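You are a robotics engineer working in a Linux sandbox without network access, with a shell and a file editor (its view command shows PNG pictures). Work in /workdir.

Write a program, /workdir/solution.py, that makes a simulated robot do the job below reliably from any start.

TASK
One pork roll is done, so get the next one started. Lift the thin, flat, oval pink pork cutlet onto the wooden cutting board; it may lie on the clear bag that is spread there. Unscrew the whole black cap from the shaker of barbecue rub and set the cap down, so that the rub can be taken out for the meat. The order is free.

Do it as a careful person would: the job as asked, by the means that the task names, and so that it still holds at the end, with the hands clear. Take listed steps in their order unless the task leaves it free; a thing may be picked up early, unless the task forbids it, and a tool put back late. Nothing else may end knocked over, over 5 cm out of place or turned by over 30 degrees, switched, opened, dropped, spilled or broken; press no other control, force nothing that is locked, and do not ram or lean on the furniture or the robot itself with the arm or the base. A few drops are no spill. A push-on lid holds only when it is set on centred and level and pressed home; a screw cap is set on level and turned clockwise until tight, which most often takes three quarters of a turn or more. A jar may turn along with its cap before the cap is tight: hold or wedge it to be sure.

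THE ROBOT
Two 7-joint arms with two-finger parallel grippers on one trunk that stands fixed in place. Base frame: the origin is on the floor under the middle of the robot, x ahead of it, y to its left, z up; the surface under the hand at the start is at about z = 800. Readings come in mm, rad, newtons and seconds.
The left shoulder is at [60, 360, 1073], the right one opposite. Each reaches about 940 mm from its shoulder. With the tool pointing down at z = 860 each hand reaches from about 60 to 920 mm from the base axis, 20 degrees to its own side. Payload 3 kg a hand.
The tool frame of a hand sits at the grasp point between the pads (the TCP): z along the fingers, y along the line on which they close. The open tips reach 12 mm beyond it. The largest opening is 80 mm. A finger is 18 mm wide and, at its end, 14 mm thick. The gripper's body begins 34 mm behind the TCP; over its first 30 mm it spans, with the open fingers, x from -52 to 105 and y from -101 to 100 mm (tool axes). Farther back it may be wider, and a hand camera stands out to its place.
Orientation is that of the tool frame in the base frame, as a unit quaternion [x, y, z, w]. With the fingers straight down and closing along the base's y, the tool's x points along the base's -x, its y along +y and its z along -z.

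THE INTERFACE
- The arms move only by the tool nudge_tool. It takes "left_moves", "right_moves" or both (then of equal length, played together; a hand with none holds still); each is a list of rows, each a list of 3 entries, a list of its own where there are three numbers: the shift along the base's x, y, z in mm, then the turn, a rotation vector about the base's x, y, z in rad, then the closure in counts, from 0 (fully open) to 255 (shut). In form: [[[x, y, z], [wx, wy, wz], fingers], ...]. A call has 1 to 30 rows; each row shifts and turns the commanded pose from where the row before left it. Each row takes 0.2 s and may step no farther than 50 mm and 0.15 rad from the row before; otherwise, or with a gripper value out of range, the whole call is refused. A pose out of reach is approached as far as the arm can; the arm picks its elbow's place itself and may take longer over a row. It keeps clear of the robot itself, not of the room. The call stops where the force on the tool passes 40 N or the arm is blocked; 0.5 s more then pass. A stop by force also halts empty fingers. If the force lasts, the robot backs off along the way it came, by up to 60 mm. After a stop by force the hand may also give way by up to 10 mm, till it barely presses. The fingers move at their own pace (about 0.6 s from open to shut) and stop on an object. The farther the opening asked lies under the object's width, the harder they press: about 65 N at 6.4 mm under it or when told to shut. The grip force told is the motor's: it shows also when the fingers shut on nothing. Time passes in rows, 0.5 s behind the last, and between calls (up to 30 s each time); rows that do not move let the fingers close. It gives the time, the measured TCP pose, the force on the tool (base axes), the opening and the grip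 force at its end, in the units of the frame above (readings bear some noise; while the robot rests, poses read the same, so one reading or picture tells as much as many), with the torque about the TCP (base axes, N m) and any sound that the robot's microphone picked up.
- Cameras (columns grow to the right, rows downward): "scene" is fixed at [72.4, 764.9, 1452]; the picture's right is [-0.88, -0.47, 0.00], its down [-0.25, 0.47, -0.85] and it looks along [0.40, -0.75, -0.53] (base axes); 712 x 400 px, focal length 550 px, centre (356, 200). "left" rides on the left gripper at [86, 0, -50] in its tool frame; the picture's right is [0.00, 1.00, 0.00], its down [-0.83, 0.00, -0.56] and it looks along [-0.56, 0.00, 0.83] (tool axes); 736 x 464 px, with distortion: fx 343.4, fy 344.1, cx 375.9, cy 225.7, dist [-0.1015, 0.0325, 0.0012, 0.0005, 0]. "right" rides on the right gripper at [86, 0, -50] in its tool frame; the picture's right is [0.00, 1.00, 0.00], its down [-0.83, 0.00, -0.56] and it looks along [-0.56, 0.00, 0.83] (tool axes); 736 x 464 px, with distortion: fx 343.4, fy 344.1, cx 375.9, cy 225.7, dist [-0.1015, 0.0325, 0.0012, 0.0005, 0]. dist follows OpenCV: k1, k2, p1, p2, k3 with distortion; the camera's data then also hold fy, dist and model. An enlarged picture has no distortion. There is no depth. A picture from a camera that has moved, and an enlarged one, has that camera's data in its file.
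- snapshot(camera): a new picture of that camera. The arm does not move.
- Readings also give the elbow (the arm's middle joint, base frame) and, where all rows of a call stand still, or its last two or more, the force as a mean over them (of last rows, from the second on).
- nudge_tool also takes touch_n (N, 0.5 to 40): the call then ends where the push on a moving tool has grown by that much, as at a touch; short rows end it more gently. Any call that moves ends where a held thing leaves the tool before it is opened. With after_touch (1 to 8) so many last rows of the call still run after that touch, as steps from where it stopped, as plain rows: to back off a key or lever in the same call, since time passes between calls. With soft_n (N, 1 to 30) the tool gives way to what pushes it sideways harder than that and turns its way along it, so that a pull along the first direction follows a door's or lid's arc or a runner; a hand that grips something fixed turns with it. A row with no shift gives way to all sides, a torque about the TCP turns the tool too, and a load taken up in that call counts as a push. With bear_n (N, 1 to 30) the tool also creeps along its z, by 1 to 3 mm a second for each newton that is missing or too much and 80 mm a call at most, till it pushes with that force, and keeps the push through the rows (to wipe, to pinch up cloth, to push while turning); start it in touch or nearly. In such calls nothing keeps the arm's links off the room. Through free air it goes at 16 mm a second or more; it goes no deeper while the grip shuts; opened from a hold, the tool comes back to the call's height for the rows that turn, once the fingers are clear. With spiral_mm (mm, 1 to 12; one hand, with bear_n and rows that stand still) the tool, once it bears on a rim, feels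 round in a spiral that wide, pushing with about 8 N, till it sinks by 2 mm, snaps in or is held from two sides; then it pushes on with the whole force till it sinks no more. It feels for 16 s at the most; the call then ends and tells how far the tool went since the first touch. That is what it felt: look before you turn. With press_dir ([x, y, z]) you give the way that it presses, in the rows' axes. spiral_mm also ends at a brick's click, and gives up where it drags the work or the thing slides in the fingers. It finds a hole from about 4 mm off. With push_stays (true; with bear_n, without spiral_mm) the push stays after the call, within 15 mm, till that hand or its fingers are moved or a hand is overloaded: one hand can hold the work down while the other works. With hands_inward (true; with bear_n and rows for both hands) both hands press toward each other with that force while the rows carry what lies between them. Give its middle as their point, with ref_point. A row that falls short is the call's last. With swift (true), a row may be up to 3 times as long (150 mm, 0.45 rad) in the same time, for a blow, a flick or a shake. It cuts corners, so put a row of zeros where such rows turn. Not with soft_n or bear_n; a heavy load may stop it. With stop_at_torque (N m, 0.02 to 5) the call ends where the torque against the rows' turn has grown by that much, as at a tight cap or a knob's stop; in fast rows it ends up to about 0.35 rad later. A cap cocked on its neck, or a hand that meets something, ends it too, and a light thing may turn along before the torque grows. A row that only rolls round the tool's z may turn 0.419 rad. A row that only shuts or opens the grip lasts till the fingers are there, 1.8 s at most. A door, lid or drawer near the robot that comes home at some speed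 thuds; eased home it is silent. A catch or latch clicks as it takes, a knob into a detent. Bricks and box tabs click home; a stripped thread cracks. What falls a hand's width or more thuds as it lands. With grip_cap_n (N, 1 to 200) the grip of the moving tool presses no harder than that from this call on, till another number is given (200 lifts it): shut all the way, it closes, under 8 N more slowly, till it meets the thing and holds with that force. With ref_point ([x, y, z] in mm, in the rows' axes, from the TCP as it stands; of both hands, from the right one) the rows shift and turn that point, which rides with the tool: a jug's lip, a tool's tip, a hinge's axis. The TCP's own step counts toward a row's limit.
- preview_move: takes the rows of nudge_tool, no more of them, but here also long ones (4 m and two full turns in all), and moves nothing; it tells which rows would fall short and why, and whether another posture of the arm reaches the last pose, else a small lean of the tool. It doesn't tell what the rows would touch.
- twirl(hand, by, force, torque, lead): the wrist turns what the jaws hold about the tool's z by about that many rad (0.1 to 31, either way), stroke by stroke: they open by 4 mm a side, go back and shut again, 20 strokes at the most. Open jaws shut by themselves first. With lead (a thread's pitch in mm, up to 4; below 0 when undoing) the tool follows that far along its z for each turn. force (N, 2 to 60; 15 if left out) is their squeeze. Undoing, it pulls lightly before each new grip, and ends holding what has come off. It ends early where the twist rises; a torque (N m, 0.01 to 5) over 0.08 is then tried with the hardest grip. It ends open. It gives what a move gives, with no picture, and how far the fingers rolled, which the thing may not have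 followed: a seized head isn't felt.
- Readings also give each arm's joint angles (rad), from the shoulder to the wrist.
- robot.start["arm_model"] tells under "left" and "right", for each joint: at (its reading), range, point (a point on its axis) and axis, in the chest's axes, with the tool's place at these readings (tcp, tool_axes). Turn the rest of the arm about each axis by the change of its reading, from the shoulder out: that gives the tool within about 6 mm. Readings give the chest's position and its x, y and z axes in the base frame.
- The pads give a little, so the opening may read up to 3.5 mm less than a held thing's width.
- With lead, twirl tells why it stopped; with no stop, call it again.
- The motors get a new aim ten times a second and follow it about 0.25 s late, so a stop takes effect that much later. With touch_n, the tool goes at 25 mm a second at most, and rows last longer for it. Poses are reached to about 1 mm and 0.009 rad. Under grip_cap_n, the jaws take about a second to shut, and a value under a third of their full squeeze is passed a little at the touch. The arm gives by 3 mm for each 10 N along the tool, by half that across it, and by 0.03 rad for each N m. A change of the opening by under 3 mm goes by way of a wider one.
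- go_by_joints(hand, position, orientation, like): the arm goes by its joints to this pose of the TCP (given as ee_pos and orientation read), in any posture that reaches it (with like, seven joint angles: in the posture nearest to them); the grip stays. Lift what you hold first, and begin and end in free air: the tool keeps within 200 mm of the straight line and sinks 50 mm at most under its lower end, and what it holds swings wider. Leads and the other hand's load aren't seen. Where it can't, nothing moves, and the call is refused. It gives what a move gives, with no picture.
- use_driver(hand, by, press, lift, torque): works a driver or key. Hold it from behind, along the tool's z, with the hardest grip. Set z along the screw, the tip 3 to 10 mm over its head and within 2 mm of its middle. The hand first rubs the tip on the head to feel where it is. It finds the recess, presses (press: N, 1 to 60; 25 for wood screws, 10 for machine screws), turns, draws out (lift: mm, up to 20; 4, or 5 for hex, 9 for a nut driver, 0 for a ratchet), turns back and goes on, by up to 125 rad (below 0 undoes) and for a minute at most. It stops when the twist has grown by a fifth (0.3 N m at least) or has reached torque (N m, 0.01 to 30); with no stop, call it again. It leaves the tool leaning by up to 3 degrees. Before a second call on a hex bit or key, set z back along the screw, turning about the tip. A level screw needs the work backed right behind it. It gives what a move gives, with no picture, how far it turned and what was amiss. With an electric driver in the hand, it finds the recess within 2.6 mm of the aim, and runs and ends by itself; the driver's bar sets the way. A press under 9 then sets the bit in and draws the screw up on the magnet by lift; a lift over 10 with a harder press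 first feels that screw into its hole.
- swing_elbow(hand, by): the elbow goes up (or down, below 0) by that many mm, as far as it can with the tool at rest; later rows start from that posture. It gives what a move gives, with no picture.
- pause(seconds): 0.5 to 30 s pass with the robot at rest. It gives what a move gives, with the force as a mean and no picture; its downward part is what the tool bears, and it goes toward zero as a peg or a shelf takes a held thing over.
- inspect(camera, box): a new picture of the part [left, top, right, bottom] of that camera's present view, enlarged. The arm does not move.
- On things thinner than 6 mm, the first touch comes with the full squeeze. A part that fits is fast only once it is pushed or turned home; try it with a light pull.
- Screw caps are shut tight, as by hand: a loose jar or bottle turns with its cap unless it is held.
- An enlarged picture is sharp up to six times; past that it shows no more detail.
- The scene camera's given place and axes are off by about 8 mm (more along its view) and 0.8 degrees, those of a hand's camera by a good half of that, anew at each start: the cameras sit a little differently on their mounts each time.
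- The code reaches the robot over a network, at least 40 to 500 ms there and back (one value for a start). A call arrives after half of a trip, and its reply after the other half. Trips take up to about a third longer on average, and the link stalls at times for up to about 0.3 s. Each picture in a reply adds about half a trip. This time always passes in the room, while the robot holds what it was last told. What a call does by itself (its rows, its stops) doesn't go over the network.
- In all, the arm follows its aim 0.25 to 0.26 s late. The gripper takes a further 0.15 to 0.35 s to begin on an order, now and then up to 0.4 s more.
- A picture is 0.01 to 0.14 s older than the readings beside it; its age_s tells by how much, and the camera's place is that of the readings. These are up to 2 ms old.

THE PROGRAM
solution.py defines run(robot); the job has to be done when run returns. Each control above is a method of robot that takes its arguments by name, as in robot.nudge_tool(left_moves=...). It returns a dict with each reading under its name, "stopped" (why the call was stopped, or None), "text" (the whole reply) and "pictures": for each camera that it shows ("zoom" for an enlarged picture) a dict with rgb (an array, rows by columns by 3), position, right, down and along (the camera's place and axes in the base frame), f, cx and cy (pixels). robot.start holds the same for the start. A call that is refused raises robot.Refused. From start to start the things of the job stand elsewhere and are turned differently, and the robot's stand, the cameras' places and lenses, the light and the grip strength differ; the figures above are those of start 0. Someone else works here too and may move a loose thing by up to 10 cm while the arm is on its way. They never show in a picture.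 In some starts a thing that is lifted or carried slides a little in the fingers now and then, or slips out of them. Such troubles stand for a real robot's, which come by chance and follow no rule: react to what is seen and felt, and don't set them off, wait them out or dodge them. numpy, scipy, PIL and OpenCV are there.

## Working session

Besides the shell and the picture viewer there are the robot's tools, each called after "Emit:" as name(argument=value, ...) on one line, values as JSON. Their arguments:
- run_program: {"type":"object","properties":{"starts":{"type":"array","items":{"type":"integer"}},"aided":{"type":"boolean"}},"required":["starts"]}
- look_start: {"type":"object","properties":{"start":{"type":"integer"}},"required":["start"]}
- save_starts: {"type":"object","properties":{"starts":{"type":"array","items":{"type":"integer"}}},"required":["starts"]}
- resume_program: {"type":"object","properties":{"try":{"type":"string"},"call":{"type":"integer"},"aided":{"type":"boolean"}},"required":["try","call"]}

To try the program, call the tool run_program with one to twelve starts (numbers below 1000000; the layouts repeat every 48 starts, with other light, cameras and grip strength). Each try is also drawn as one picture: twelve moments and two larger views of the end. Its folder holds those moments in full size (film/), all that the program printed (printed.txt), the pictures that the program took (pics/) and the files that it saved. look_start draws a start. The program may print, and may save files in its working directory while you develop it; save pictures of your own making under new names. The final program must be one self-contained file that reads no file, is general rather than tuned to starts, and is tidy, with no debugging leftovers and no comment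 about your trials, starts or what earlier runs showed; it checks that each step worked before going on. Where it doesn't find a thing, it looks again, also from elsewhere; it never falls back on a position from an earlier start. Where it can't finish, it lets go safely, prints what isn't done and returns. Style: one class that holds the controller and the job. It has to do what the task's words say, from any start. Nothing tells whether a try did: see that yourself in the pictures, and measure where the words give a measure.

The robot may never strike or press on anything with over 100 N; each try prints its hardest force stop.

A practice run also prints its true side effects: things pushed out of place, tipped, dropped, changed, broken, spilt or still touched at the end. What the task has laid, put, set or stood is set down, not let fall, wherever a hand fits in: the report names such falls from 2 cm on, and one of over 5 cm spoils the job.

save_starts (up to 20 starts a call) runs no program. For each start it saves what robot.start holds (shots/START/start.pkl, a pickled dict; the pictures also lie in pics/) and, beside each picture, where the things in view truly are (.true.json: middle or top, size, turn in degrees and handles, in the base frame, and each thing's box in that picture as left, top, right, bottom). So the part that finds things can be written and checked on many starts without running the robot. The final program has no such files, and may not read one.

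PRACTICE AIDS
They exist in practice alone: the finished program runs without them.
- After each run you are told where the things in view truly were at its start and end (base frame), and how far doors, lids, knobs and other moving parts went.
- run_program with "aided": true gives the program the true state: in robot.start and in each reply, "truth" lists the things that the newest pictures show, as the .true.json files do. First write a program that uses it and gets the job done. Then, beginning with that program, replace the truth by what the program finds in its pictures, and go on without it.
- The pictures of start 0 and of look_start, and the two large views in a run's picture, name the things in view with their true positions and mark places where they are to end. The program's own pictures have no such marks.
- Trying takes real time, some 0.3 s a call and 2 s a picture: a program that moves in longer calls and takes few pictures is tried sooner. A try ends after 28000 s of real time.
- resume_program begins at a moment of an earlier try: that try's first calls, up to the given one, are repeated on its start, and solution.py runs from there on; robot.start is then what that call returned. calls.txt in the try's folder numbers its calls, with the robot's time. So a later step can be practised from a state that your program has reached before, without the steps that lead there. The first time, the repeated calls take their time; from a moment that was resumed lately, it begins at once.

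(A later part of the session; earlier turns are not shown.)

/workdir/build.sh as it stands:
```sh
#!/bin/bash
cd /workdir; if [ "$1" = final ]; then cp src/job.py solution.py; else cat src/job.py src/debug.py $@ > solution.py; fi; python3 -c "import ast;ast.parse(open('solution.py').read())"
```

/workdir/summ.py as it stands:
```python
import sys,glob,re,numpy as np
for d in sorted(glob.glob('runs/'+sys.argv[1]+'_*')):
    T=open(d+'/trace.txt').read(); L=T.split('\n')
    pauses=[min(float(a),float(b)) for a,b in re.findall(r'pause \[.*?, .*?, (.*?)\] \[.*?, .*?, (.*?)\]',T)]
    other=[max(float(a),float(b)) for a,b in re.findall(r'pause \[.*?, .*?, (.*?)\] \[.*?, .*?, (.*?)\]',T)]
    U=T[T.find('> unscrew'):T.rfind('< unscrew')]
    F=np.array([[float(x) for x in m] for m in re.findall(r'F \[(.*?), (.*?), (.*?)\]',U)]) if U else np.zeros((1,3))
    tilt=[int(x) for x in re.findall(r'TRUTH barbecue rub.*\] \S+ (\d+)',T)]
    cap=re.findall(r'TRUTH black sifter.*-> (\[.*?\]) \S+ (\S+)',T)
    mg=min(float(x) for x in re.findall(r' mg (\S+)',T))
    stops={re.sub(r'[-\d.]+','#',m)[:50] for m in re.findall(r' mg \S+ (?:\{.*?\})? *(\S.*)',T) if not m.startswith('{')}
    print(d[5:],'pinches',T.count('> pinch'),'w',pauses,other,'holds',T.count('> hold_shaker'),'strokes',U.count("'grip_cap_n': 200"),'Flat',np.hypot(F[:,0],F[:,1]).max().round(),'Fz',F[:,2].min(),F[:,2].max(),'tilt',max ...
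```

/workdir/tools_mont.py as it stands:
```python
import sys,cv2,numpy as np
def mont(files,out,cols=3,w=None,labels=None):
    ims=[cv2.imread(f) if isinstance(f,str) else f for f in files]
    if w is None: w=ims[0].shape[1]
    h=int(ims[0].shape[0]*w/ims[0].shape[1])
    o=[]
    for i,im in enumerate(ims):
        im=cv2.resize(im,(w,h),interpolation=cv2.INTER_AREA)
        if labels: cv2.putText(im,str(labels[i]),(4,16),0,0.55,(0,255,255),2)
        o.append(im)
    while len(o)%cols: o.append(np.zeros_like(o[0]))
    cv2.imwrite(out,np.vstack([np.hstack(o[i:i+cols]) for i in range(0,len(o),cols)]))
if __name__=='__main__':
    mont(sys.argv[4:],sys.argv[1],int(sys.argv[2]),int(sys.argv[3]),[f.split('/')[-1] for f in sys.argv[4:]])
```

Emit:
run_program(starts=[193,196,198,201,204,207,213,214,217,219,221,223])

```text
start 193: the program ran to its end; ended at 229 s after 132 calls; force stops 0; side effects: none; picture: runs/026_start193/film.png
truly, at the start (base frame, mm): pounded pork cutlet middle [399.0, 404.0, 804.0]; cutting board top [840.0, 487.0, 820.0], turned -90.0 degrees; barbecue rub shaker middle [220.0, 170.0, 865.0], turned -90.0 degrees; shaker flap middle [218.0, 164.0, 947.0], turned to 62.0 degrees (shut 0.0, open 130.0); black sifter cap middle [220.0, 170.0, 925.0], turned -90.0 degrees; sauce flip lid middle [659.0, 120.0, 991.0], turned to -0.0 degrees (shut 0.0, open 150.0); probe thermometer middle [505.0, 85.0, 808.0], turned -90.0 degrees; button middle [505.0, 170.0, 817.0], slid to -0.0 (shut 0.0, open 2.0); barbecue sauce bottle middle [660.0, 120.0, 893.0], turned -90.0 degrees; pastry brush middle [575.0, 40.0, 806.0], turned -90.0 degrees; tongs middle [518.0, -186.0, 815.0], turned -90.0 degrees; steel sauce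 bowl middle [690.0, 15.0, 826.0], turned -90.0 degrees; slab of sliced bacon middle [604.0, 674.0, 826.0]; bacon wrapper middle [596.0, 698.0, 818.0]; bacon-wrapped pork roll middle [630.0, -192.0, 826.0]
truly, at the end (base frame, mm): pounded pork cutlet middle [676.0, 411.0, 824.0]; cutting board top [840.0, 487.0, 820.0], turned -90.0 degrees; barbecue rub shaker middle [219.0, 170.0, 865.0], turned -83.0 degrees; smoker lid middle [599.0, -611.0, 872.0], turned to -0.0 degrees (shut 0.0, open 102.0)
truly, parts that move: shaker flap turns from 0 (shut) to 130 (open) degrees: 62 at the start, 61.8 to 62 on the way, 61.8 at the end; sauce flip lid turns from 0 (shut) to 150 (open) degrees: -0 at the start, -0 to -0 on the way, -0 at the end; button slides from 0 (shut) to 2 (open) mm: -0 at the start, -0 to -0 on the way, -0 at the end; smoker lid turns from 0 (shut) to 102 (open) degrees: -0 at the start, -0 to -0 on the way, -0 at the end
Done: laying the cutlet on the board.
Done: taking the cap off.

start 196: the program ran to its end; ended at 212 s after 124 calls; force stops 0; side effects: none; picture: runs/026_start196/film.png
truly, at the start (base frame, mm): pounded pork cutlet middle [399.0, 204.0, 804.0]; cutting board top [840.0, 287.0, 820.0], turned -90.0 degrees; barbecue rub shaker middle [436.0, 43.0, 865.0], turned -31.0 degrees; shaker flap middle [440.0, 38.0, 947.0], turned to 62.0 degrees (shut 0.0, open 130.0); black sifter cap middle [436.0, 43.0, 925.0], turned -31.0 degrees; sauce flip lid middle [659.0, -80.0, 991.0], turned to -0.0 degrees (shut 0.0, open 150.0); button middle [505.0, -30.0, 817.0], slid to -0.0 (shut 0.0, open 2.0); probe thermometer middle [505.0, -115.0, 808.0], turned -90.0 degrees; barbecue sauce bottle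 middle [660.0, -80.0, 893.0], turned -90.0 degrees; slab of sliced bacon middle [604.0, 474.0, 826.0]; bacon wrapper middle [596.0, 498.0, 818.0]; pastry brush middle [575.0, -160.0, 806.0], turned -90.0 degrees; clear zip bag middle [716.0, 287.0, 820.0]; steel sauce bowl middle [690.0, -185.0, 826.0], turned -90.0 degrees
truly, at the end (base frame, mm): pounded pork cutlet middle [689.0, 309.0, 824.0]; cutting board top [840.0, 287.0, 820.0], turned -90.0 degrees; barbecue rub shaker middle [437.0, 43.0, 865.0], turned -30.0 degrees; tongs middle [518.0, -386.0, 815.0], turned -90.0 degrees; slab of sliced bacon middle [604.0, 474.0, 826.0]; bacon wrapper middle [596.0, 498.0, 818.0]
truly, parts that move: shaker flap turns from 0 (shut) to 130 (open) degrees: 62 at the start, 61.9 to 62 on the way, 61.9 at the end; sauce flip lid turns from 0 (shut) to 150 (open) degrees: -0 at the start, -0 to -0 on the way, -0 at the end; button slides from 0 (shut) to 2 (open) mm: -0 at the start, -0 to -0 on the way, -0 at the end; mustard flip lid turns from 0 (shut) to 150 (open) degrees: -0 at the start, -0 to -0 on the way, -0 at the end
Done: laying the cutlet on the board.
Done: taking the cap off.

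start 198: the program ran to its end; ended at 213 s after 131 calls; force stops 0; side effects: none; picture: runs/026_start198/film.png
truly, at the start (base frame, mm): pounded pork cutlet middle [449.0, 54.0, 804.0]; cutting board top [890.0, 137.0, 820.0], turned -90.0 degrees; barbecue rub shaker middle [312.0, 53.0, 865.0], turned -5.0 degrees; sauce flip lid middle [709.0, -230.0, 991.0], turned to -0.0 degrees (shut 0.0, open 150.0); barbecue sauce bottle middle [710.0, -230.0, 893.0], turned -90.0 degrees; slab of sliced bacon middle [654.0, 324.0, 826.0]; button middle [555.0, -180.0, 817.0], slid to -0.0 (shut 0.0, open 2.0); bacon wrapper middle [646.0, 348.0, 818.0]; probe thermometer middle [555.0, -265.0, 808.0], turned -90.0 degrees; pastry brush middle [625.0, -310.0, 806.0], turned -90.0 degrees; steel sauce bowl middle [740.0, -335.0, 826.0], turned -90.0 degrees; shaker flap middle [318.0, 50.0, 947.0], turned to 62.0 degrees (shut 0.0, open 130.0); clear zip bag middle [767.0, 137.0, 820.0]; black sifter cap middle [312.0, 53.0, 925.0], turned -5.0 degrees
truly, at the end (base frame, mm): pounded pork cutlet middle [730.0, 161.0, 824.0]; cutting board top [890.0, 137.0, 820.0], turned -90.0 degrees; barbecue rub shaker middle [311.0, 52.0, 865.0], turned -5.0 degrees; tongs middle [568.0, -536.0, 815.0], turned -90.0 degrees
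truly, parts that move: sauce flip lid turns from 0 (shut) to 150 (open) degrees: -0 at the start, -0 to -0 on the way, -0 at the end; button slides from 0 (shut) to 2 (open) mm: -0 at the start, -0 to -0 on the way, -0 at the end; shaker flap turns from 0 (shut) to 130 (open) degrees: 62 at the start, 61.9 to 62 on the way, 61.9 at the end
Done: laying the cutlet on the board.
Done: taking the cap off.

start 201: the program ran to its end; ended at 209 s after 124 calls; force stops 0; side effects: none; picture: runs/026_start201/film.png
truly, at the start (base frame, mm): pounded pork cutlet middle [399.0, -96.0, 804.0]; cutting board top [840.0, -13.0, 820.0], turned -90.0 degrees; barbecue rub shaker middle [261.0, -89.0, 865.0], turned 38.0 degrees; sauce flip lid middle [659.0, -380.0, 991.0], turned to -0.0 degrees (shut 0.0, open 150.0); barbecue sauce bottle middle [660.0, -380.0, 893.0], turned -90.0 degrees; slab of sliced bacon middle [604.0, 174.0, 826.0]; bacon wrapper middle [596.0, 198.0, 818.0]; button middle [505.0, -330.0, 817.0], slid to -0.0 (shut 0.0, open 2.0); probe thermometer middle [505.0, -415.0, 808.0], turned -90.0 degrees; pastry brush middle [575.0, -460.0, 806.0], turned -90.0 degrees; shaker flap middle [267.0, -87.0, 947.0], turned to 62.0 degrees (shut 0.0, open 130.0); clear zip bag middle [716.0, -13.0, 820.0]; steel sauce bowl middle [690.0, -485.0, 826.0], turned -90.0 degrees; black sifter cap middle [261.0, -89.0, 925.0], turned 38.0 degrees
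truly, at the end (base frame, mm): pounded pork cutlet middle [675.0, -86.0, 824.0]; cutting board top [840.0, -13.0, 820.0], turned -90.0 degrees; barbecue rub shaker middle [263.0, -87.0, 865.0], turned 43.0 degrees; sauce flip lid middle [659.0, -380.0, 991.0], turned to -0.0 degrees (shut 0.0, open 150.0); barbecue sauce bottle middle [660.0, -380.0, 893.0], turned -90.0 degrees
truly, parts that move: sauce flip lid turns from 0 (shut) to 150 (open) degrees: -0 at the start, -0 to -0 on the way, -0 at the end; button slides from 0 (shut) to 2 (open) mm: -0 at the start, -0 to -0 on the way, -0 at the end; shaker flap turns from 0 (shut) to 130 (open) degrees: 62 at the start, 61.9 to 62 on the way, 61.9 at the end; kettle lid vent turns from 0 (shut) to 45 (open) degrees: 45 at the start, 45 to 45 on the way, 45 at the end
Done: laying the cutlet on the board.
Done: taking the cap off.

start 204: the program ran to its end; ended at 220 s after 125 calls; force stops 0; side effects: none; picture: runs/026_start204/film.png
truly, at the start (base frame, mm): pounded pork cutlet middle [399.0, 304.0, 804.0]; cutting board top [840.0, 387.0, 820.0], turned -90.0 degrees; barbecue rub shaker middle [316.0, 224.0, 865.0], turned 8.0 degrees; sauce flip lid middle [659.0, 20.0, 991.0], turned to -0.0 degrees (shut 0.0, open 150.0); barbecue sauce bottle middle [660.0, 20.0, 893.0], turned -90.0 degrees; shaker flap middle [323.0, 223.0, 947.0], turned to 62.0 degrees (shut 0.0, open 130.0); black sifter cap middle [316.0, 224.0, 925.0], turned 8.0 degrees; button middle [505.0, 70.0, 817.0], slid to -0.0 (shut 0.0, open 2.0); probe thermometer middle [505.0, -15.0, 808.0], turned -90.0 degrees; pastry brush middle [575.0, -60.0, 806.0], turned -90.0 degrees; steel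 sauce bowl middle [690.0, -85.0, 826.0], turned -90.0 degrees; slab of sliced bacon middle [604.0, 574.0, 826.0]; bacon wrapper middle [596.0, 598.0, 818.0]; tongs middle [518.0, -286.0, 815.0], turned -90.0 degrees; bacon-wrapped pork roll middle [630.0, -292.0, 826.0]; ham slice middle [737.0, -237.0, 803.0]
truly, at the end (base frame, mm): pounded pork cutlet middle [679.0, 354.0, 824.0]; cutting board top [840.0, 387.0, 820.0], turned -90.0 degrees; barbecue rub shaker middle [317.0, 224.0, 865.0], turned 7.0 degrees; slab of sliced bacon middle [604.0, 574.0, 826.0]; smoker lid middle [599.0, -711.0, 872.0], turned to -0.0 degrees (shut 0.0, open 102.0)
truly, parts that move: sauce flip lid turns from 0 (shut) to 150 (open) degrees: -0 at the start, -0 to -0 on the way, -0 at the end; shaker flap turns from 0 (shut) to 130 (open) degrees: 62 at the start, 61.9 to 62 on the way, 61.9 at the end; button slides from 0 (shut) to 2 (open) mm: -0 at the start, -0 to -0 on the way, -0 at the end; smoker lid turns from 0 (shut) to 102 (open) degrees: -0 at the start, -0 to -0 on the way, -0 at the end
Done: laying the cutlet on the board.
Done: taking the cap off.

start 207: the program ran to its end; ended at 225 s after 127 calls; force stops 0; side effects: none; picture: runs/026_start207/film.png
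truly, at the start (base frame, mm): pounded pork cutlet middle [399.0, 404.0, 804.0]; cutting board top [840.0, 487.0, 820.0], turned -90.0 degrees; barbecue rub shaker middle [418.0, 168.0, 865.0], turned 37.0 degrees; sauce flip lid middle [659.0, 120.0, 991.0], turned to -0.0 degrees (shut 0.0, open 150.0); barbecue sauce bottle middle [660.0, 120.0, 893.0], turned -90.0 degrees; shaker flap middle [424.0, 170.0, 947.0], turned to 62.0 degrees (shut 0.0, open 130.0); black sifter cap middle [418.0, 168.0, 925.0], turned 37.0 degrees; steel sauce bowl middle [690.0, 15.0, 826.0], turned -90.0 degrees; pastry brush middle [575.0, 40.0, 806.0], turned -90.0 degrees; slab of sliced bacon middle [604.0, 674.0, 826.0]; bacon wrapper middle [596.0, 698.0, 818.0]; probe thermometer middle [505.0, 85.0, 808.0], turned -90.0 degrees; button middle [505.0, 170.0, 817.0], slid to -0.0 (shut 0.0, open 2.0); bacon-wrapped pork roll middle [630.0, -192.0, 826.0]; clear zip bag middle [716.0, 487.0, 820.0]; tongs middle [518.0, -186.0, 815.0], turned -90.0 degrees
truly, at the end (base frame, mm): pounded pork cutlet middle [692.0, 410.0, 824.0]; cutting board top [840.0, 487.0, 820.0], turned -90.0 degrees; barbecue rub shaker middle [416.0, 167.0, 865.0], turned 40.0 degrees; smoker lid middle [599.0, -611.0, 872.0], turned to -0.0 degrees (shut 0.0, open 102.0)
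truly, parts that move: sauce flip lid turns from 0 (shut) to 150 (open) degrees: -0 at the start, -0 to -0 on the way, -0 at the end; shaker flap turns from 0 (shut) to 130 (open) degrees: 62 at the start, 61.9 to 62 on the way, 61.9 at the end; button slides from 0 (shut) to 2 (open) mm: -0 at the start, -0 to -0 on the way, -0 at the end; smoker lid turns from 0 (shut) to 102 (open) degrees: -0 at the start, -0 to -0 on the way, -0 at the end
Done: laying the cutlet on the board.
Done: taking the cap off.

start 213: the program ran to its end; ended at 264 s after 124 calls; force stops 0; side effects: none; picture: runs/026_start213/film.png
truly, at the start (base frame, mm): pounded pork cutlet middle [399.0, 204.0, 804.0]; cutting board top [840.0, 287.0, 820.0], turned -90.0 degrees; barbecue rub shaker middle [326.0, -58.0, 865.0], turned 68.0 degrees; sauce flip lid middle [659.0, -80.0, 991.0], turned to -0.0 degrees (shut 0.0, open 150.0); barbecue sauce bottle middle [660.0, -80.0, 893.0], turned -90.0 degrees; slab of sliced bacon middle [604.0, 474.0, 826.0]; shaker flap middle [330.0, -53.0, 947.0], turned to 62.0 degrees (shut 0.0, open 130.0); bacon wrapper middle [596.0, 498.0, 818.0]; black sifter cap middle [326.0, -58.0, 925.0], turned 68.0 degrees; button middle [505.0, -30.0, 817.0], slid to -0.0 (shut 0.0, open 2.0); probe thermometer middle [505.0, -115.0, 808.0], turned -90.0 degrees; pastry brush middle [575.0, -160.0, 806.0], turned -90.0 degrees; clear zip bag middle [717.0, 287.0, 820.0]; steel sauce bowl middle [690.0, -185.0, 826.0], turned -90.0 degrees; tongs middle [518.0, -386.0, 815.0], turned -90.0 degrees; bacon-wrapped pork roll middle [630.0, -392.0, 826.0]
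truly, at the end (base frame, mm): pounded pork cutlet middle [673.0, 316.0, 824.0]; cutting board top [840.0, 287.0, 820.0], turned -90.0 degrees; barbecue rub shaker middle [326.0, -58.0, 865.0], turned 68.0 degrees; tongs middle [518.0, -386.0, 815.0], turned -90.0 degrees; slab of sliced bacon middle [604.0, 474.0, 826.0]; bacon wrapper middle [596.0, 498.0, 818.0]
truly, parts that move: sauce flip lid turns from 0 (shut) to 150 (open) degrees: -0 at the start, -0 to -0 on the way, -0 at the end; shaker flap turns from 0 (shut) to 130 (open) degrees: 62 at the start, 61.8 to 62 on the way, 61.8 at the end; button slides from 0 (shut) to 2 (open) mm: -0 at the start, -0 to -0 on the way, -0 at the end; mustard flip lid turns from 0 (shut) to 150 (open) degrees: -0 at the start, -0 to -0 on the way, -0 at the end
Done: laying the cutlet on the board.
Done: taking the cap off.

start 214: the program ran to its end; ended at 251 s after 127 calls; force stops 0; side effects: none; picture: runs/026_start214/film.png
truly, at the start (base frame, mm): pounded pork cutlet middle [449.0, -46.0, 804.0]; cutting board top [890.0, 37.0, 820.0], turned -90.0 degrees; barbecue rub shaker middle [277.0, -145.0, 865.0], turned -22.0 degrees; sauce flip lid middle [709.0, -330.0, 991.0], turned to -0.0 degrees (shut 0.0, open 150.0); barbecue sauce bottle middle [710.0, -330.0, 893.0], turned -90.0 degrees; shaker flap middle [282.0, -149.0, 947.0], turned to 62.0 degrees (shut 0.0, open 130.0); black sifter cap middle [277.0, -145.0, 925.0], turned -22.0 degrees; button middle [555.0, -280.0, 817.0], slid to -0.0 (shut 0.0, open 2.0); probe thermometer middle [555.0, -365.0, 808.0], turned -90.0 degrees; pastry brush middle [625.0, -410.0, 806.0], turned -90.0 degrees; steel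 sauce bowl middle [740.0, -435.0, 826.0], turned -90.0 degrees; slab of sliced bacon middle [654.0, 224.0, 826.0]; bacon wrapper middle [646.0, 248.0, 818.0]; clear zip bag middle [767.0, 37.0, 820.0]
truly, at the end (base frame, mm): pounded pork cutlet middle [737.0, 72.0, 824.0]; cutting board top [890.0, 37.0, 820.0], turned -90.0 degrees; barbecue rub shaker middle [277.0, -146.0, 865.0], turned -21.0 degrees; shaker flap middle [384.0, -342.0, 834.0], turned to 61.8 degrees (shut 0.0, open 130.0); sauce flip lid middle [709.0, -330.0, 991.0], turned to -0.0 degrees (shut 0.0, open 150.0); black sifter cap middle [387.0, -336.0, 811.0], turned -99.0 degrees
truly, parts that move: sauce flip lid turns from 0 (shut) to 150 (open) degrees: -0 at the start, -0 to -0 on the way, -0 at the end; shaker flap turns from 0 (shut) to 130 (open) degrees: 62 at the start, 61.8 to 62 on the way, 61.8 at the end; button slides from 0 (shut) to 2 (open) mm: -0 at the start, -0 to -0 on the way, -0 at the end; kettle lid vent turns from 0 (shut) to 45 (open) degrees: 45 at the start, 45 to 45 on the way, 45 at the end
Done: laying the cutlet on the board.
Done: taking the cap off.

start 217: the program ran to its end; ended at 215 s after 128 calls; force stops 0; side effects: none; picture: runs/026_start217/film.png
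truly, at the start (base frame, mm): pounded pork cutlet middle [449.0, -46.0, 804.0]; cutting board top [890.0, 37.0, 820.0], turned -90.0 degrees; barbecue rub shaker middle [311.0, -192.0, 865.0], turned -114.0 degrees; sauce flip lid middle [709.0, -330.0, 991.0], turned to -0.0 degrees (shut 0.0, open 150.0); shaker flap middle [307.0, -197.0, 947.0], turned to 62.0 degrees (shut 0.0, open 130.0); black sifter cap middle [311.0, -192.0, 925.0], turned -114.0 degrees; probe thermometer middle [555.0, -365.0, 808.0], turned -90.0 degrees; button middle [555.0, -280.0, 817.0], slid to -0.0 (shut 0.0, open 2.0); barbecue sauce bottle middle [710.0, -330.0, 893.0], turned -90.0 degrees; pastry brush middle [625.0, -410.0, 806.0], turned -90.0 degrees; tongs middle [568.0, -636.0, 815.0], turned -90.0 degrees; slab of sliced bacon middle [654.0, 224.0, 826.0]; steel sauce bowl middle [740.0, -435.0, 826.0], turned -90.0 degrees; bacon wrapper middle [646.0, 248.0, 818.0]; bacon-wrapped pork roll middle [680.0, -642.0, 826.0]; clear zip bag middle [766.0, 37.0, 820.0]
truly, at the end (base frame, mm): pounded pork cutlet middle [722.0, 75.0, 824.0]; cutting board top [890.0, 37.0, 820.0], turned -90.0 degrees; barbecue rub shaker middle [312.0, -192.0, 865.0], turned -114.0 degrees; shaker flap middle [416.0, -379.0, 834.0], turned to 61.9 degrees (shut 0.0, open 130.0); sauce flip lid middle [709.0, -330.0, 991.0], turned to -0.0 degrees (shut 0.0, open 150.0); black sifter cap middle [421.0, -383.0, 811.0], turned 162.0 degrees
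truly, parts that move: sauce flip lid turns from 0 (shut) to 150 (open) degrees: -0 at the start, -0 to -0 on the way, -0 at the end; shaker flap turns from 0 (shut) to 130 (open) degrees: 62 at the start, 61.9 to 62 on the way, 61.9 at the end; button slides from 0 (shut) to 2 (open) mm: -0 at the start, -0 to -0 on the way, -0 at the end; kettle lid vent turns from 0 (shut) to 45 (open) degrees: 45 at the start, 45 to 45 on the way, 45 at the end; mustard flip lid turns from 0 (shut) to 150 (open) degrees: -0 at the start, -0 to -0 on the way, -0 at the end
Done: laying the cutlet on the board.
Done: taking the cap off.

start 219: the program ran to its end; ended at 264 s after 128 calls; force stops 0; side effects: none; picture: runs/026_start219/film.png
truly, at the start (base frame, mm): pounded pork cutlet middle [399.0, 504.0, 804.0]; cutting board top [840.0, 587.0, 820.0], turned -90.0 degrees; barbecue rub shaker middle [285.0, 115.0, 865.0], turned -84.0 degrees; sauce flip lid middle [659.0, 220.0, 991.0], turned to -0.0 degrees (shut 0.0, open 150.0); shaker flap middle [284.0, 108.0, 947.0], turned to 62.0 degrees (shut 0.0, open 130.0); black sifter cap middle [285.0, 115.0, 925.0], turned -84.0 degrees; barbecue sauce bottle middle [660.0, 220.0, 893.0], turned -90.0 degrees; pastry brush middle [575.0, 140.0, 806.0], turned -90.0 degrees; probe thermometer middle [505.0, 185.0, 808.0], turned -90.0 degrees; button middle [505.0, 270.0, 817.0], slid to -0.0 (shut 0.0, open 2.0); tongs middle [518.0, -86.0, 815.0], turned -90.0 degrees; steel sauce bowl middle [690.0, 115.0, 826.0], turned -90.0 degrees; bacon-wrapped pork roll middle [630.0, -92.0, 826.0]
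truly, at the end (base frame, mm): pounded pork cutlet middle [662.0, 514.0, 824.0]; cutting board top [840.0, 587.0, 820.0], turned -90.0 degrees; barbecue rub shaker middle [285.0, 115.0, 865.0], turned -83.0 degrees; smoker lid middle [599.0, -511.0, 872.0], turned to -0.0 degrees (shut 0.0, open 102.0); smoker chimney cap middle [716.0, -637.0, 954.0], turned to 100.0 degrees (shut 0.0, open 100.0)
truly, parts that move: sauce flip lid turns from 0 (shut) to 150 (open) degrees: -0 at the start, -0 to -0 on the way, -0 at the end; shaker flap turns from 0 (shut) to 130 (open) degrees: 62 at the start, 61.8 to 62 on the way, 61.8 at the end; button slides from 0 (shut) to 2 (open) mm: -0 at the start, -0 to -0 on the way, -0 at the end; smoker lid turns from 0 (shut) to 102 (open) degrees: -0 at the start, -0 to -0 on the way, -0 at the end; smoker chimney cap turns from 0 (shut) to 100 (open) degrees: 100 at the start, 100 to 100 on the way, 100 at the end
Done: laying the cutlet on the board.
Done: taking the cap off.

start 221: the program ran to its end; ended at 234 s after 124 calls; force stops 0; side effects: none; picture: runs/026_start221/film.png
truly, at the start (base frame, mm): pounded pork cutlet middle [499.0, 404.0, 804.0]; cutting board top [940.0, 487.0, 820.0], turned -90.0 degrees; barbecue rub shaker middle [355.0, 89.0, 865.0], turned 14.0 degrees; shaker flap middle [362.0, 89.0, 947.0], turned to 62.0 degrees (shut 0.0, open 130.0); black sifter cap middle [355.0, 89.0, 925.0], turned 14.0 degrees; sauce flip lid middle [759.0, 120.0, 991.0], turned to -0.0 degrees (shut 0.0, open 150.0); probe thermometer middle [605.0, 85.0, 808.0], turned -90.0 degrees; button middle [605.0, 170.0, 817.0], slid to -0.0 (shut 0.0, open 2.0); pastry brush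 middle [675.0, 40.0, 806.0], turned -90.0 degrees; barbecue sauce bottle middle [760.0, 120.0, 893.0], turned -90.0 degrees; tongs middle [618.0, -186.0, 815.0], turned -90.0 degrees; steel sauce bowl middle [790.0, 15.0, 826.0], turned -90.0 degrees; bacon-wrapped pork roll middle [730.0, -192.0, 826.0]
truly, at the end (base frame, mm): pounded pork cutlet middle [788.0, 403.0, 824.0]; cutting board top [940.0, 487.0, 820.0], turned -90.0 degrees; barbecue rub shaker middle [355.0, 89.0, 865.0], turned 14.0 degrees
truly, parts that move: shaker flap turns from 0 (shut) to 130 (open) degrees: 62 at the start, 61.8 to 62 on the way, 61.8 at the end; sauce flip lid turns from 0 (shut) to 150 (open) degrees: -0 at the start, -0 to -0 on the way, -0 at the end; button slides from 0 (shut) to 2 (open) mm: -0 at the start, -0 to -0 on the way, -0 at the end
Done: laying the cutlet on the board.
Done: taking the cap off.

start 223: the program ran to its end; ended at 243 s after 124 calls; force stops 0; side effects: none; picture: runs/026_start223/film.png
truly, at the start (base frame, mm): pounded pork cutlet middle [499.0, 204.0, 804.0]; cutting board top [940.0, 287.0, 820.0], turned -90.0 degrees; barbecue rub shaker middle [373.0, -70.0, 865.0], turned -16.0 degrees; shaker flap middle [378.0, -74.0, 947.0], turned to 62.0 degrees (shut 0.0, open 130.0); black sifter cap middle [373.0, -70.0, 925.0], turned -16.0 degrees; sauce flip lid middle [759.0, -80.0, 991.0], turned to -0.0 degrees (shut 0.0, open 150.0); slab of sliced bacon middle [704.0, 474.0, 826.0]; bacon wrapper middle [696.0, 498.0, 818.0]; probe thermometer middle [605.0, -115.0, 808.0], turned -90.0 degrees; barbecue sauce bottle middle [760.0, -80.0, 893.0], turned -90.0 degrees; button middle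 [605.0, -30.0, 817.0], slid to -0.0 (shut 0.0, open 2.0); pastry brush middle [675.0, -160.0, 806.0], turned -90.0 degrees; clear zip bag middle [816.0, 287.0, 820.0]; tongs middle [618.0, -386.0, 815.0], turned -90.0 degrees; steel sauce bowl middle [790.0, -185.0, 826.0], turned -90.0 degrees; bacon-wrapped pork roll middle [730.0, -392.0, 826.0]
truly, at the end (base frame, mm): pounded pork cutlet middle [768.0, 315.0, 824.0]; cutting board top [940.0, 287.0, 820.0], turned -90.0 degrees; barbecue rub shaker middle [372.0, -71.0, 865.0], turned -12.0 degrees
truly, parts that move: shaker flap turns from 0 (shut) to 130 (open) degrees: 62 at the start, 61.8 to 62 on the way, 61.8 at the end; sauce flip lid turns from 0 (shut) to 150 (open) degrees: -0 at the start, -0 to -0 on the way, -0 at the end; button slides from 0 (shut) to 2 (open) mm: -0 at the start, -0 to -0 on the way, -0 at the end
Done: laying the cutlet on the board.
Done: taking the cap off.
```

```bash
cd /workdir; python3 summ.py 026 | cut -c1-220; grep -c "> approach" runs/026_*/trace.txt | tr '\n' ' '; grep -H "> fetch_cap\|> let_go" runs/026_*/trace.txt; for n in 193 198 207; do grep -E "^[0-9]+ " runs/026_start$n/trace.txt | grep -v snap | awk '{k=$4" "int($5)}1' | wc -l; done; python3 tools_mont.py v/a.png 3 640 $(for n in 193 196 198 201 204 207 213 214 217 219 221 223; do ls runs/026_start$n/film/11_*.png; done)
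```

```text
026_start193 pinches 1 w [-0.82] [-0.07] holds 1 strokes 5 Flat 4.0 Fz -6.62 3.8 tilt 0 cap [] mg 0.11 ['stopped in row # (left hand): the force on the too', 'stopped in row # (right hand): the force on the to']
026_start196 pinches 1 w [-0.95] [0.11] holds 1 strokes 5 Flat 4.0 Fz -5.92 3.5 tilt 0 cap [] mg 0.21 ['stopped in row # (left hand): the force on the too', 'stopped in row # (right hand): the force on the to']
026_start198 pinches 1 w [-0.98] [-0.04] holds 1 strokes 5 Flat 4.0 Fz -4.83 4.9 tilt 0 cap [] mg 0.22 ['stopped in row # (left hand): the force on the too']
026_start201 pinches 1 w [-0.98] [0.03] holds 1 strokes 5 Flat 4.0 Fz -7.7 4.0 tilt 0 cap [] mg 0.14 ['stopped in row # (right hand): the force on the to']
026_start204 pinches 1 w [-1.11] [0.05] holds 1 strokes 5 Flat 5.0 Fz -6.43 5.1 tilt 0 cap [] mg 0.12 ['stopped in row # (left hand): the force on the too', 'stopped in row # (right hand): the force on the to']
026_start207 pinches 1 w [-0.92] [-0.05] holds 1 strokes 5 Flat 3.0 Fz -7.1 3.8 tilt 0 cap [] mg 0.12 ['stopped in row # (left hand): the force on the too', 'stopped in row # (right hand): the force on the to']
026_start213 pinches 1 w [-0.99] [0.04] holds 1 strokes 5 Flat 2.0 Fz -6.64 3.4 tilt 0 cap [] mg 0.13 ['stopped in row # (left hand): the force on the too', 'stopped in row # (right hand): the force on the to']
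026_start214 pinches 1 w [-1.06] [0.08] holds 1 strokes 5 Flat 3.0 Fz -7.77 3.4 tilt 0 cap [] mg 0.06 ['stopped in row # (left hand): the force on the too', 'stopped in row # (right hand): the force on the to']
026_start217 pinches 1 w [-1.12] [0.01] holds 1 strokes 5 Flat 5.0 Fz -6.17 3.5 tilt 0 cap [] mg 0.05 ['stopped in row # (left hand): the force on the too', 'stopped in row # (right hand): the force on the to']
026_start219 pinches 1 w [-1.01] [0.05] holds 1 strokes 5 Flat 4.0 Fz -6.43 4.6 tilt 0 cap [] mg 0.21 ['stopped in row # (left hand): the force on the too', 'stopped in row # (right hand): the force on the to']
026_start221 pinches 1 w [-0.97] [-0.19] holds 1 strokes 5 Flat 3.0 Fz -5.04 3.4 tilt 0 cap [] mg 0.3 ['stopped in row # (left hand): the force on the too', 'stopped in row # (right hand): the force on the to']
026_start223 pinches 1 w [-1.0] [-0.01] holds 1 strokes 5 Flat 3.0 Fz -5.76 3.5 tilt 0 cap [] mg 0.24 ['stopped in row # (left hand): the force on the too', 'stopped in row # (right hand): the force on the to']
runs/026_start193/trace.txt:1 runs/026_start196/trace.txt:1 runs/026_start198/trace.txt:1 runs/026_start201/trace.txt:1 runs/026_start204/trace.txt:1 runs/026_start207/trace.txt:1 runs/026_start213/trace.txt:1 runs/026_start214/trace.txt:1 runs/026_start217/trace.txt:1 runs/026_start219/trace.txt:1 runs/026_start221/trace.txt:1 runs/026_start223/trace.txt:1 102
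101
97
```

View /workdir/v/a.png

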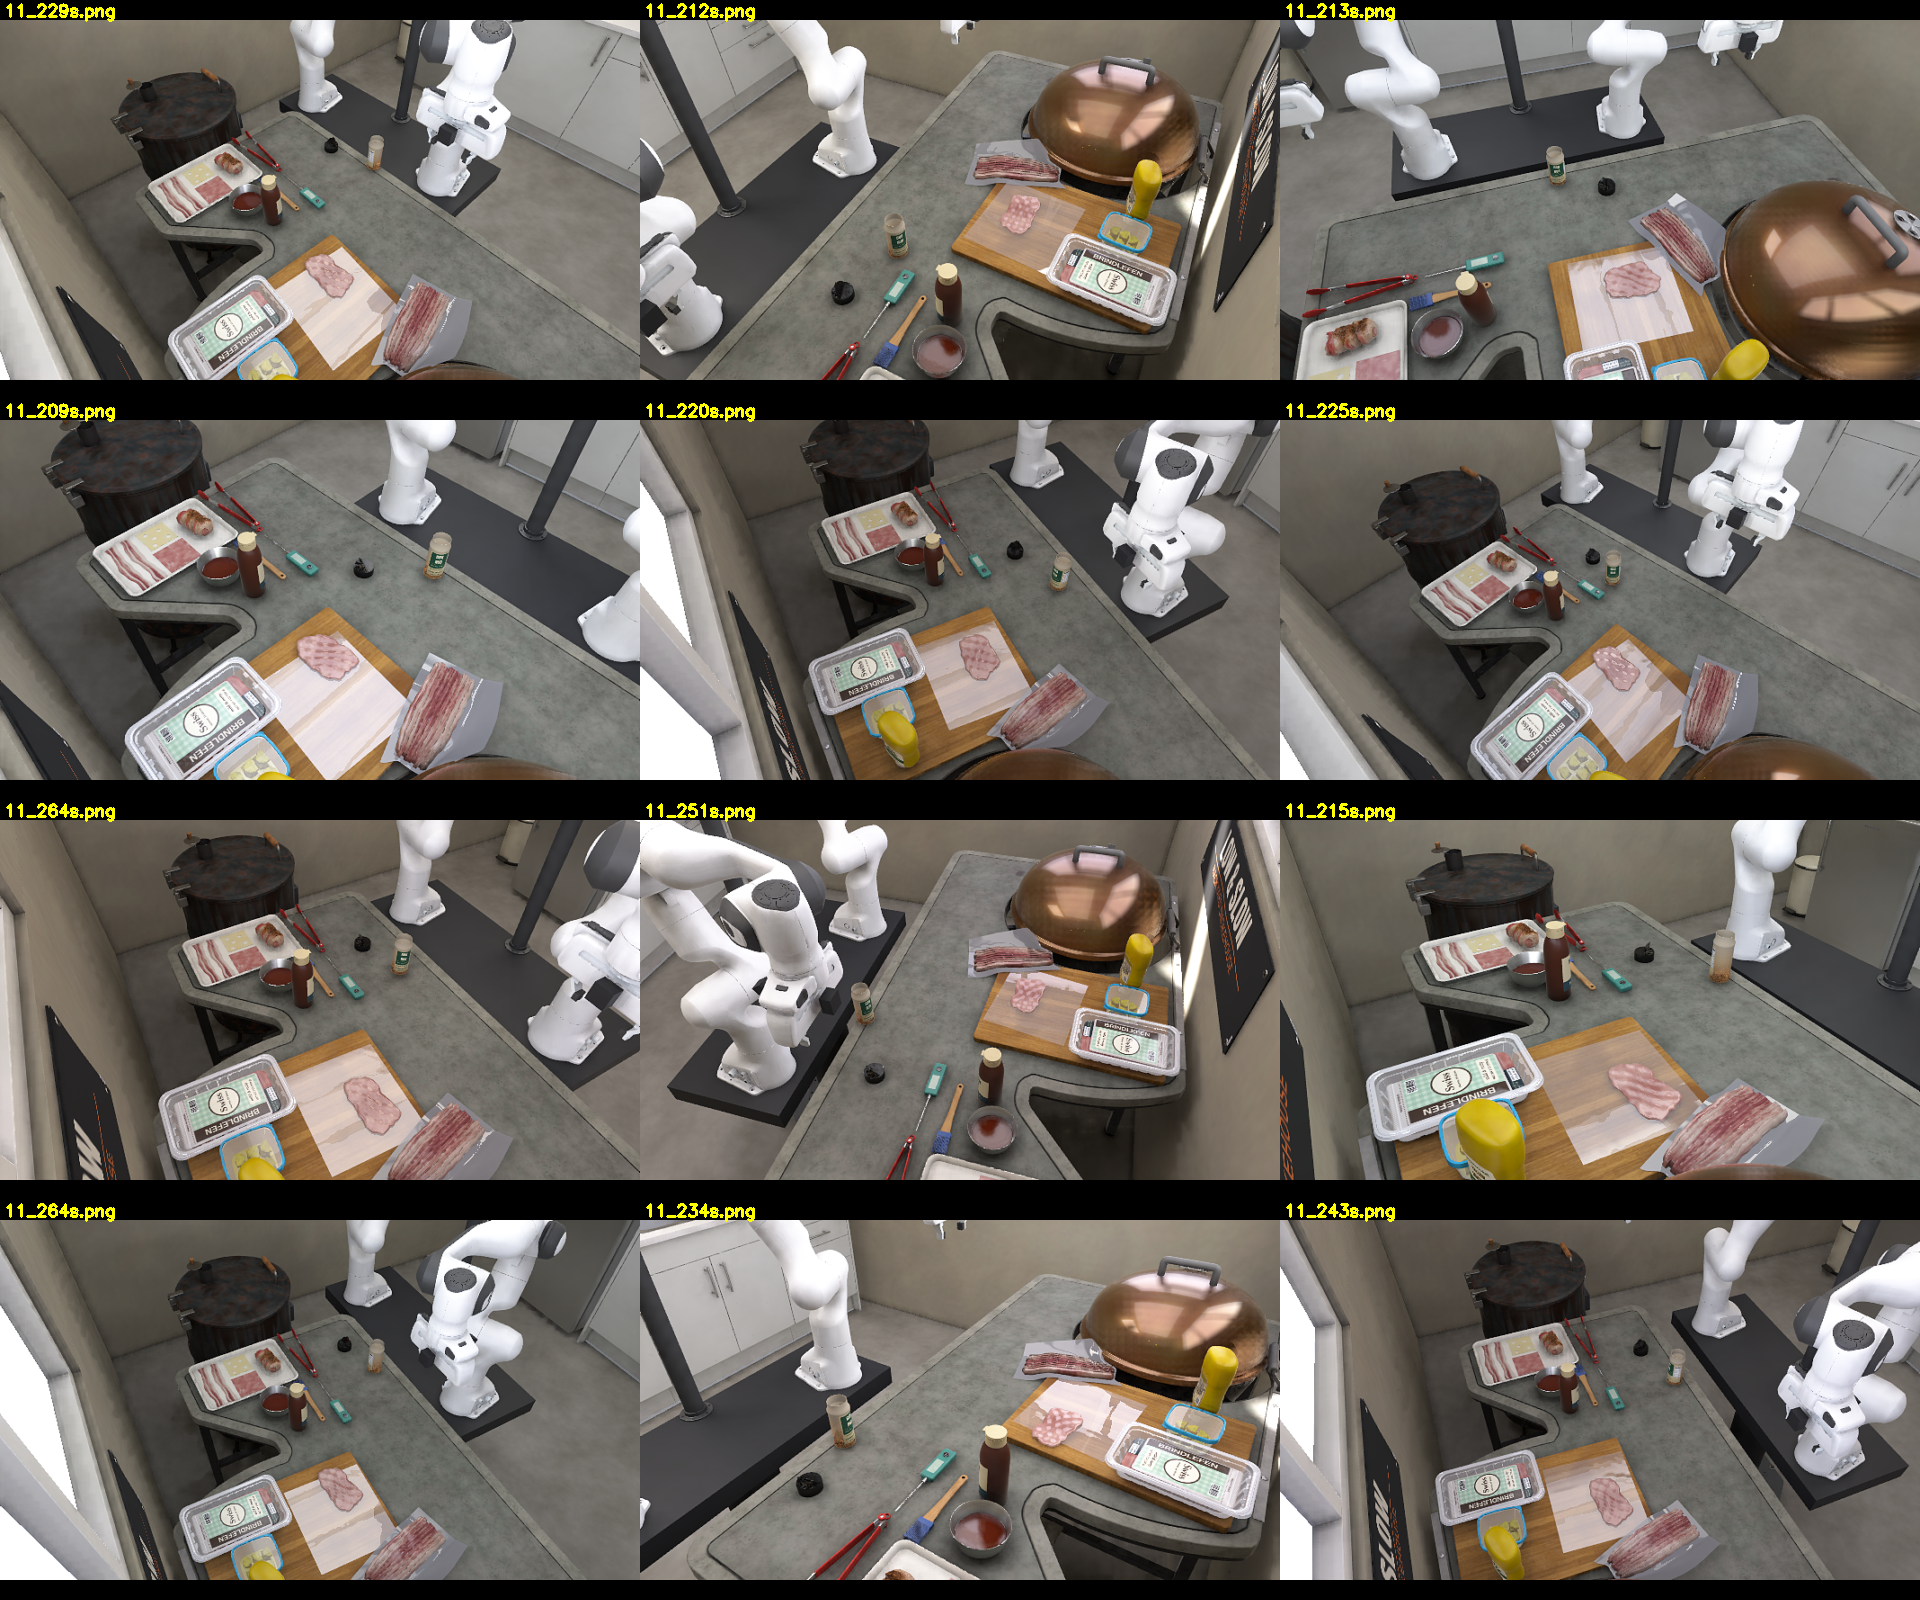

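```bash
cd /workdir; ./build.sh final; cmp solution.py src/job.py && echo same; grep -n "open(\|truth\|import " solution.py
```

```text
same
7:import cv2
8:import numpy as np
9:from scipy.spatial.transform import Rotation
254:def is_open(view, shaker):
570:            if is_open(self.look(turner), shaker):
```

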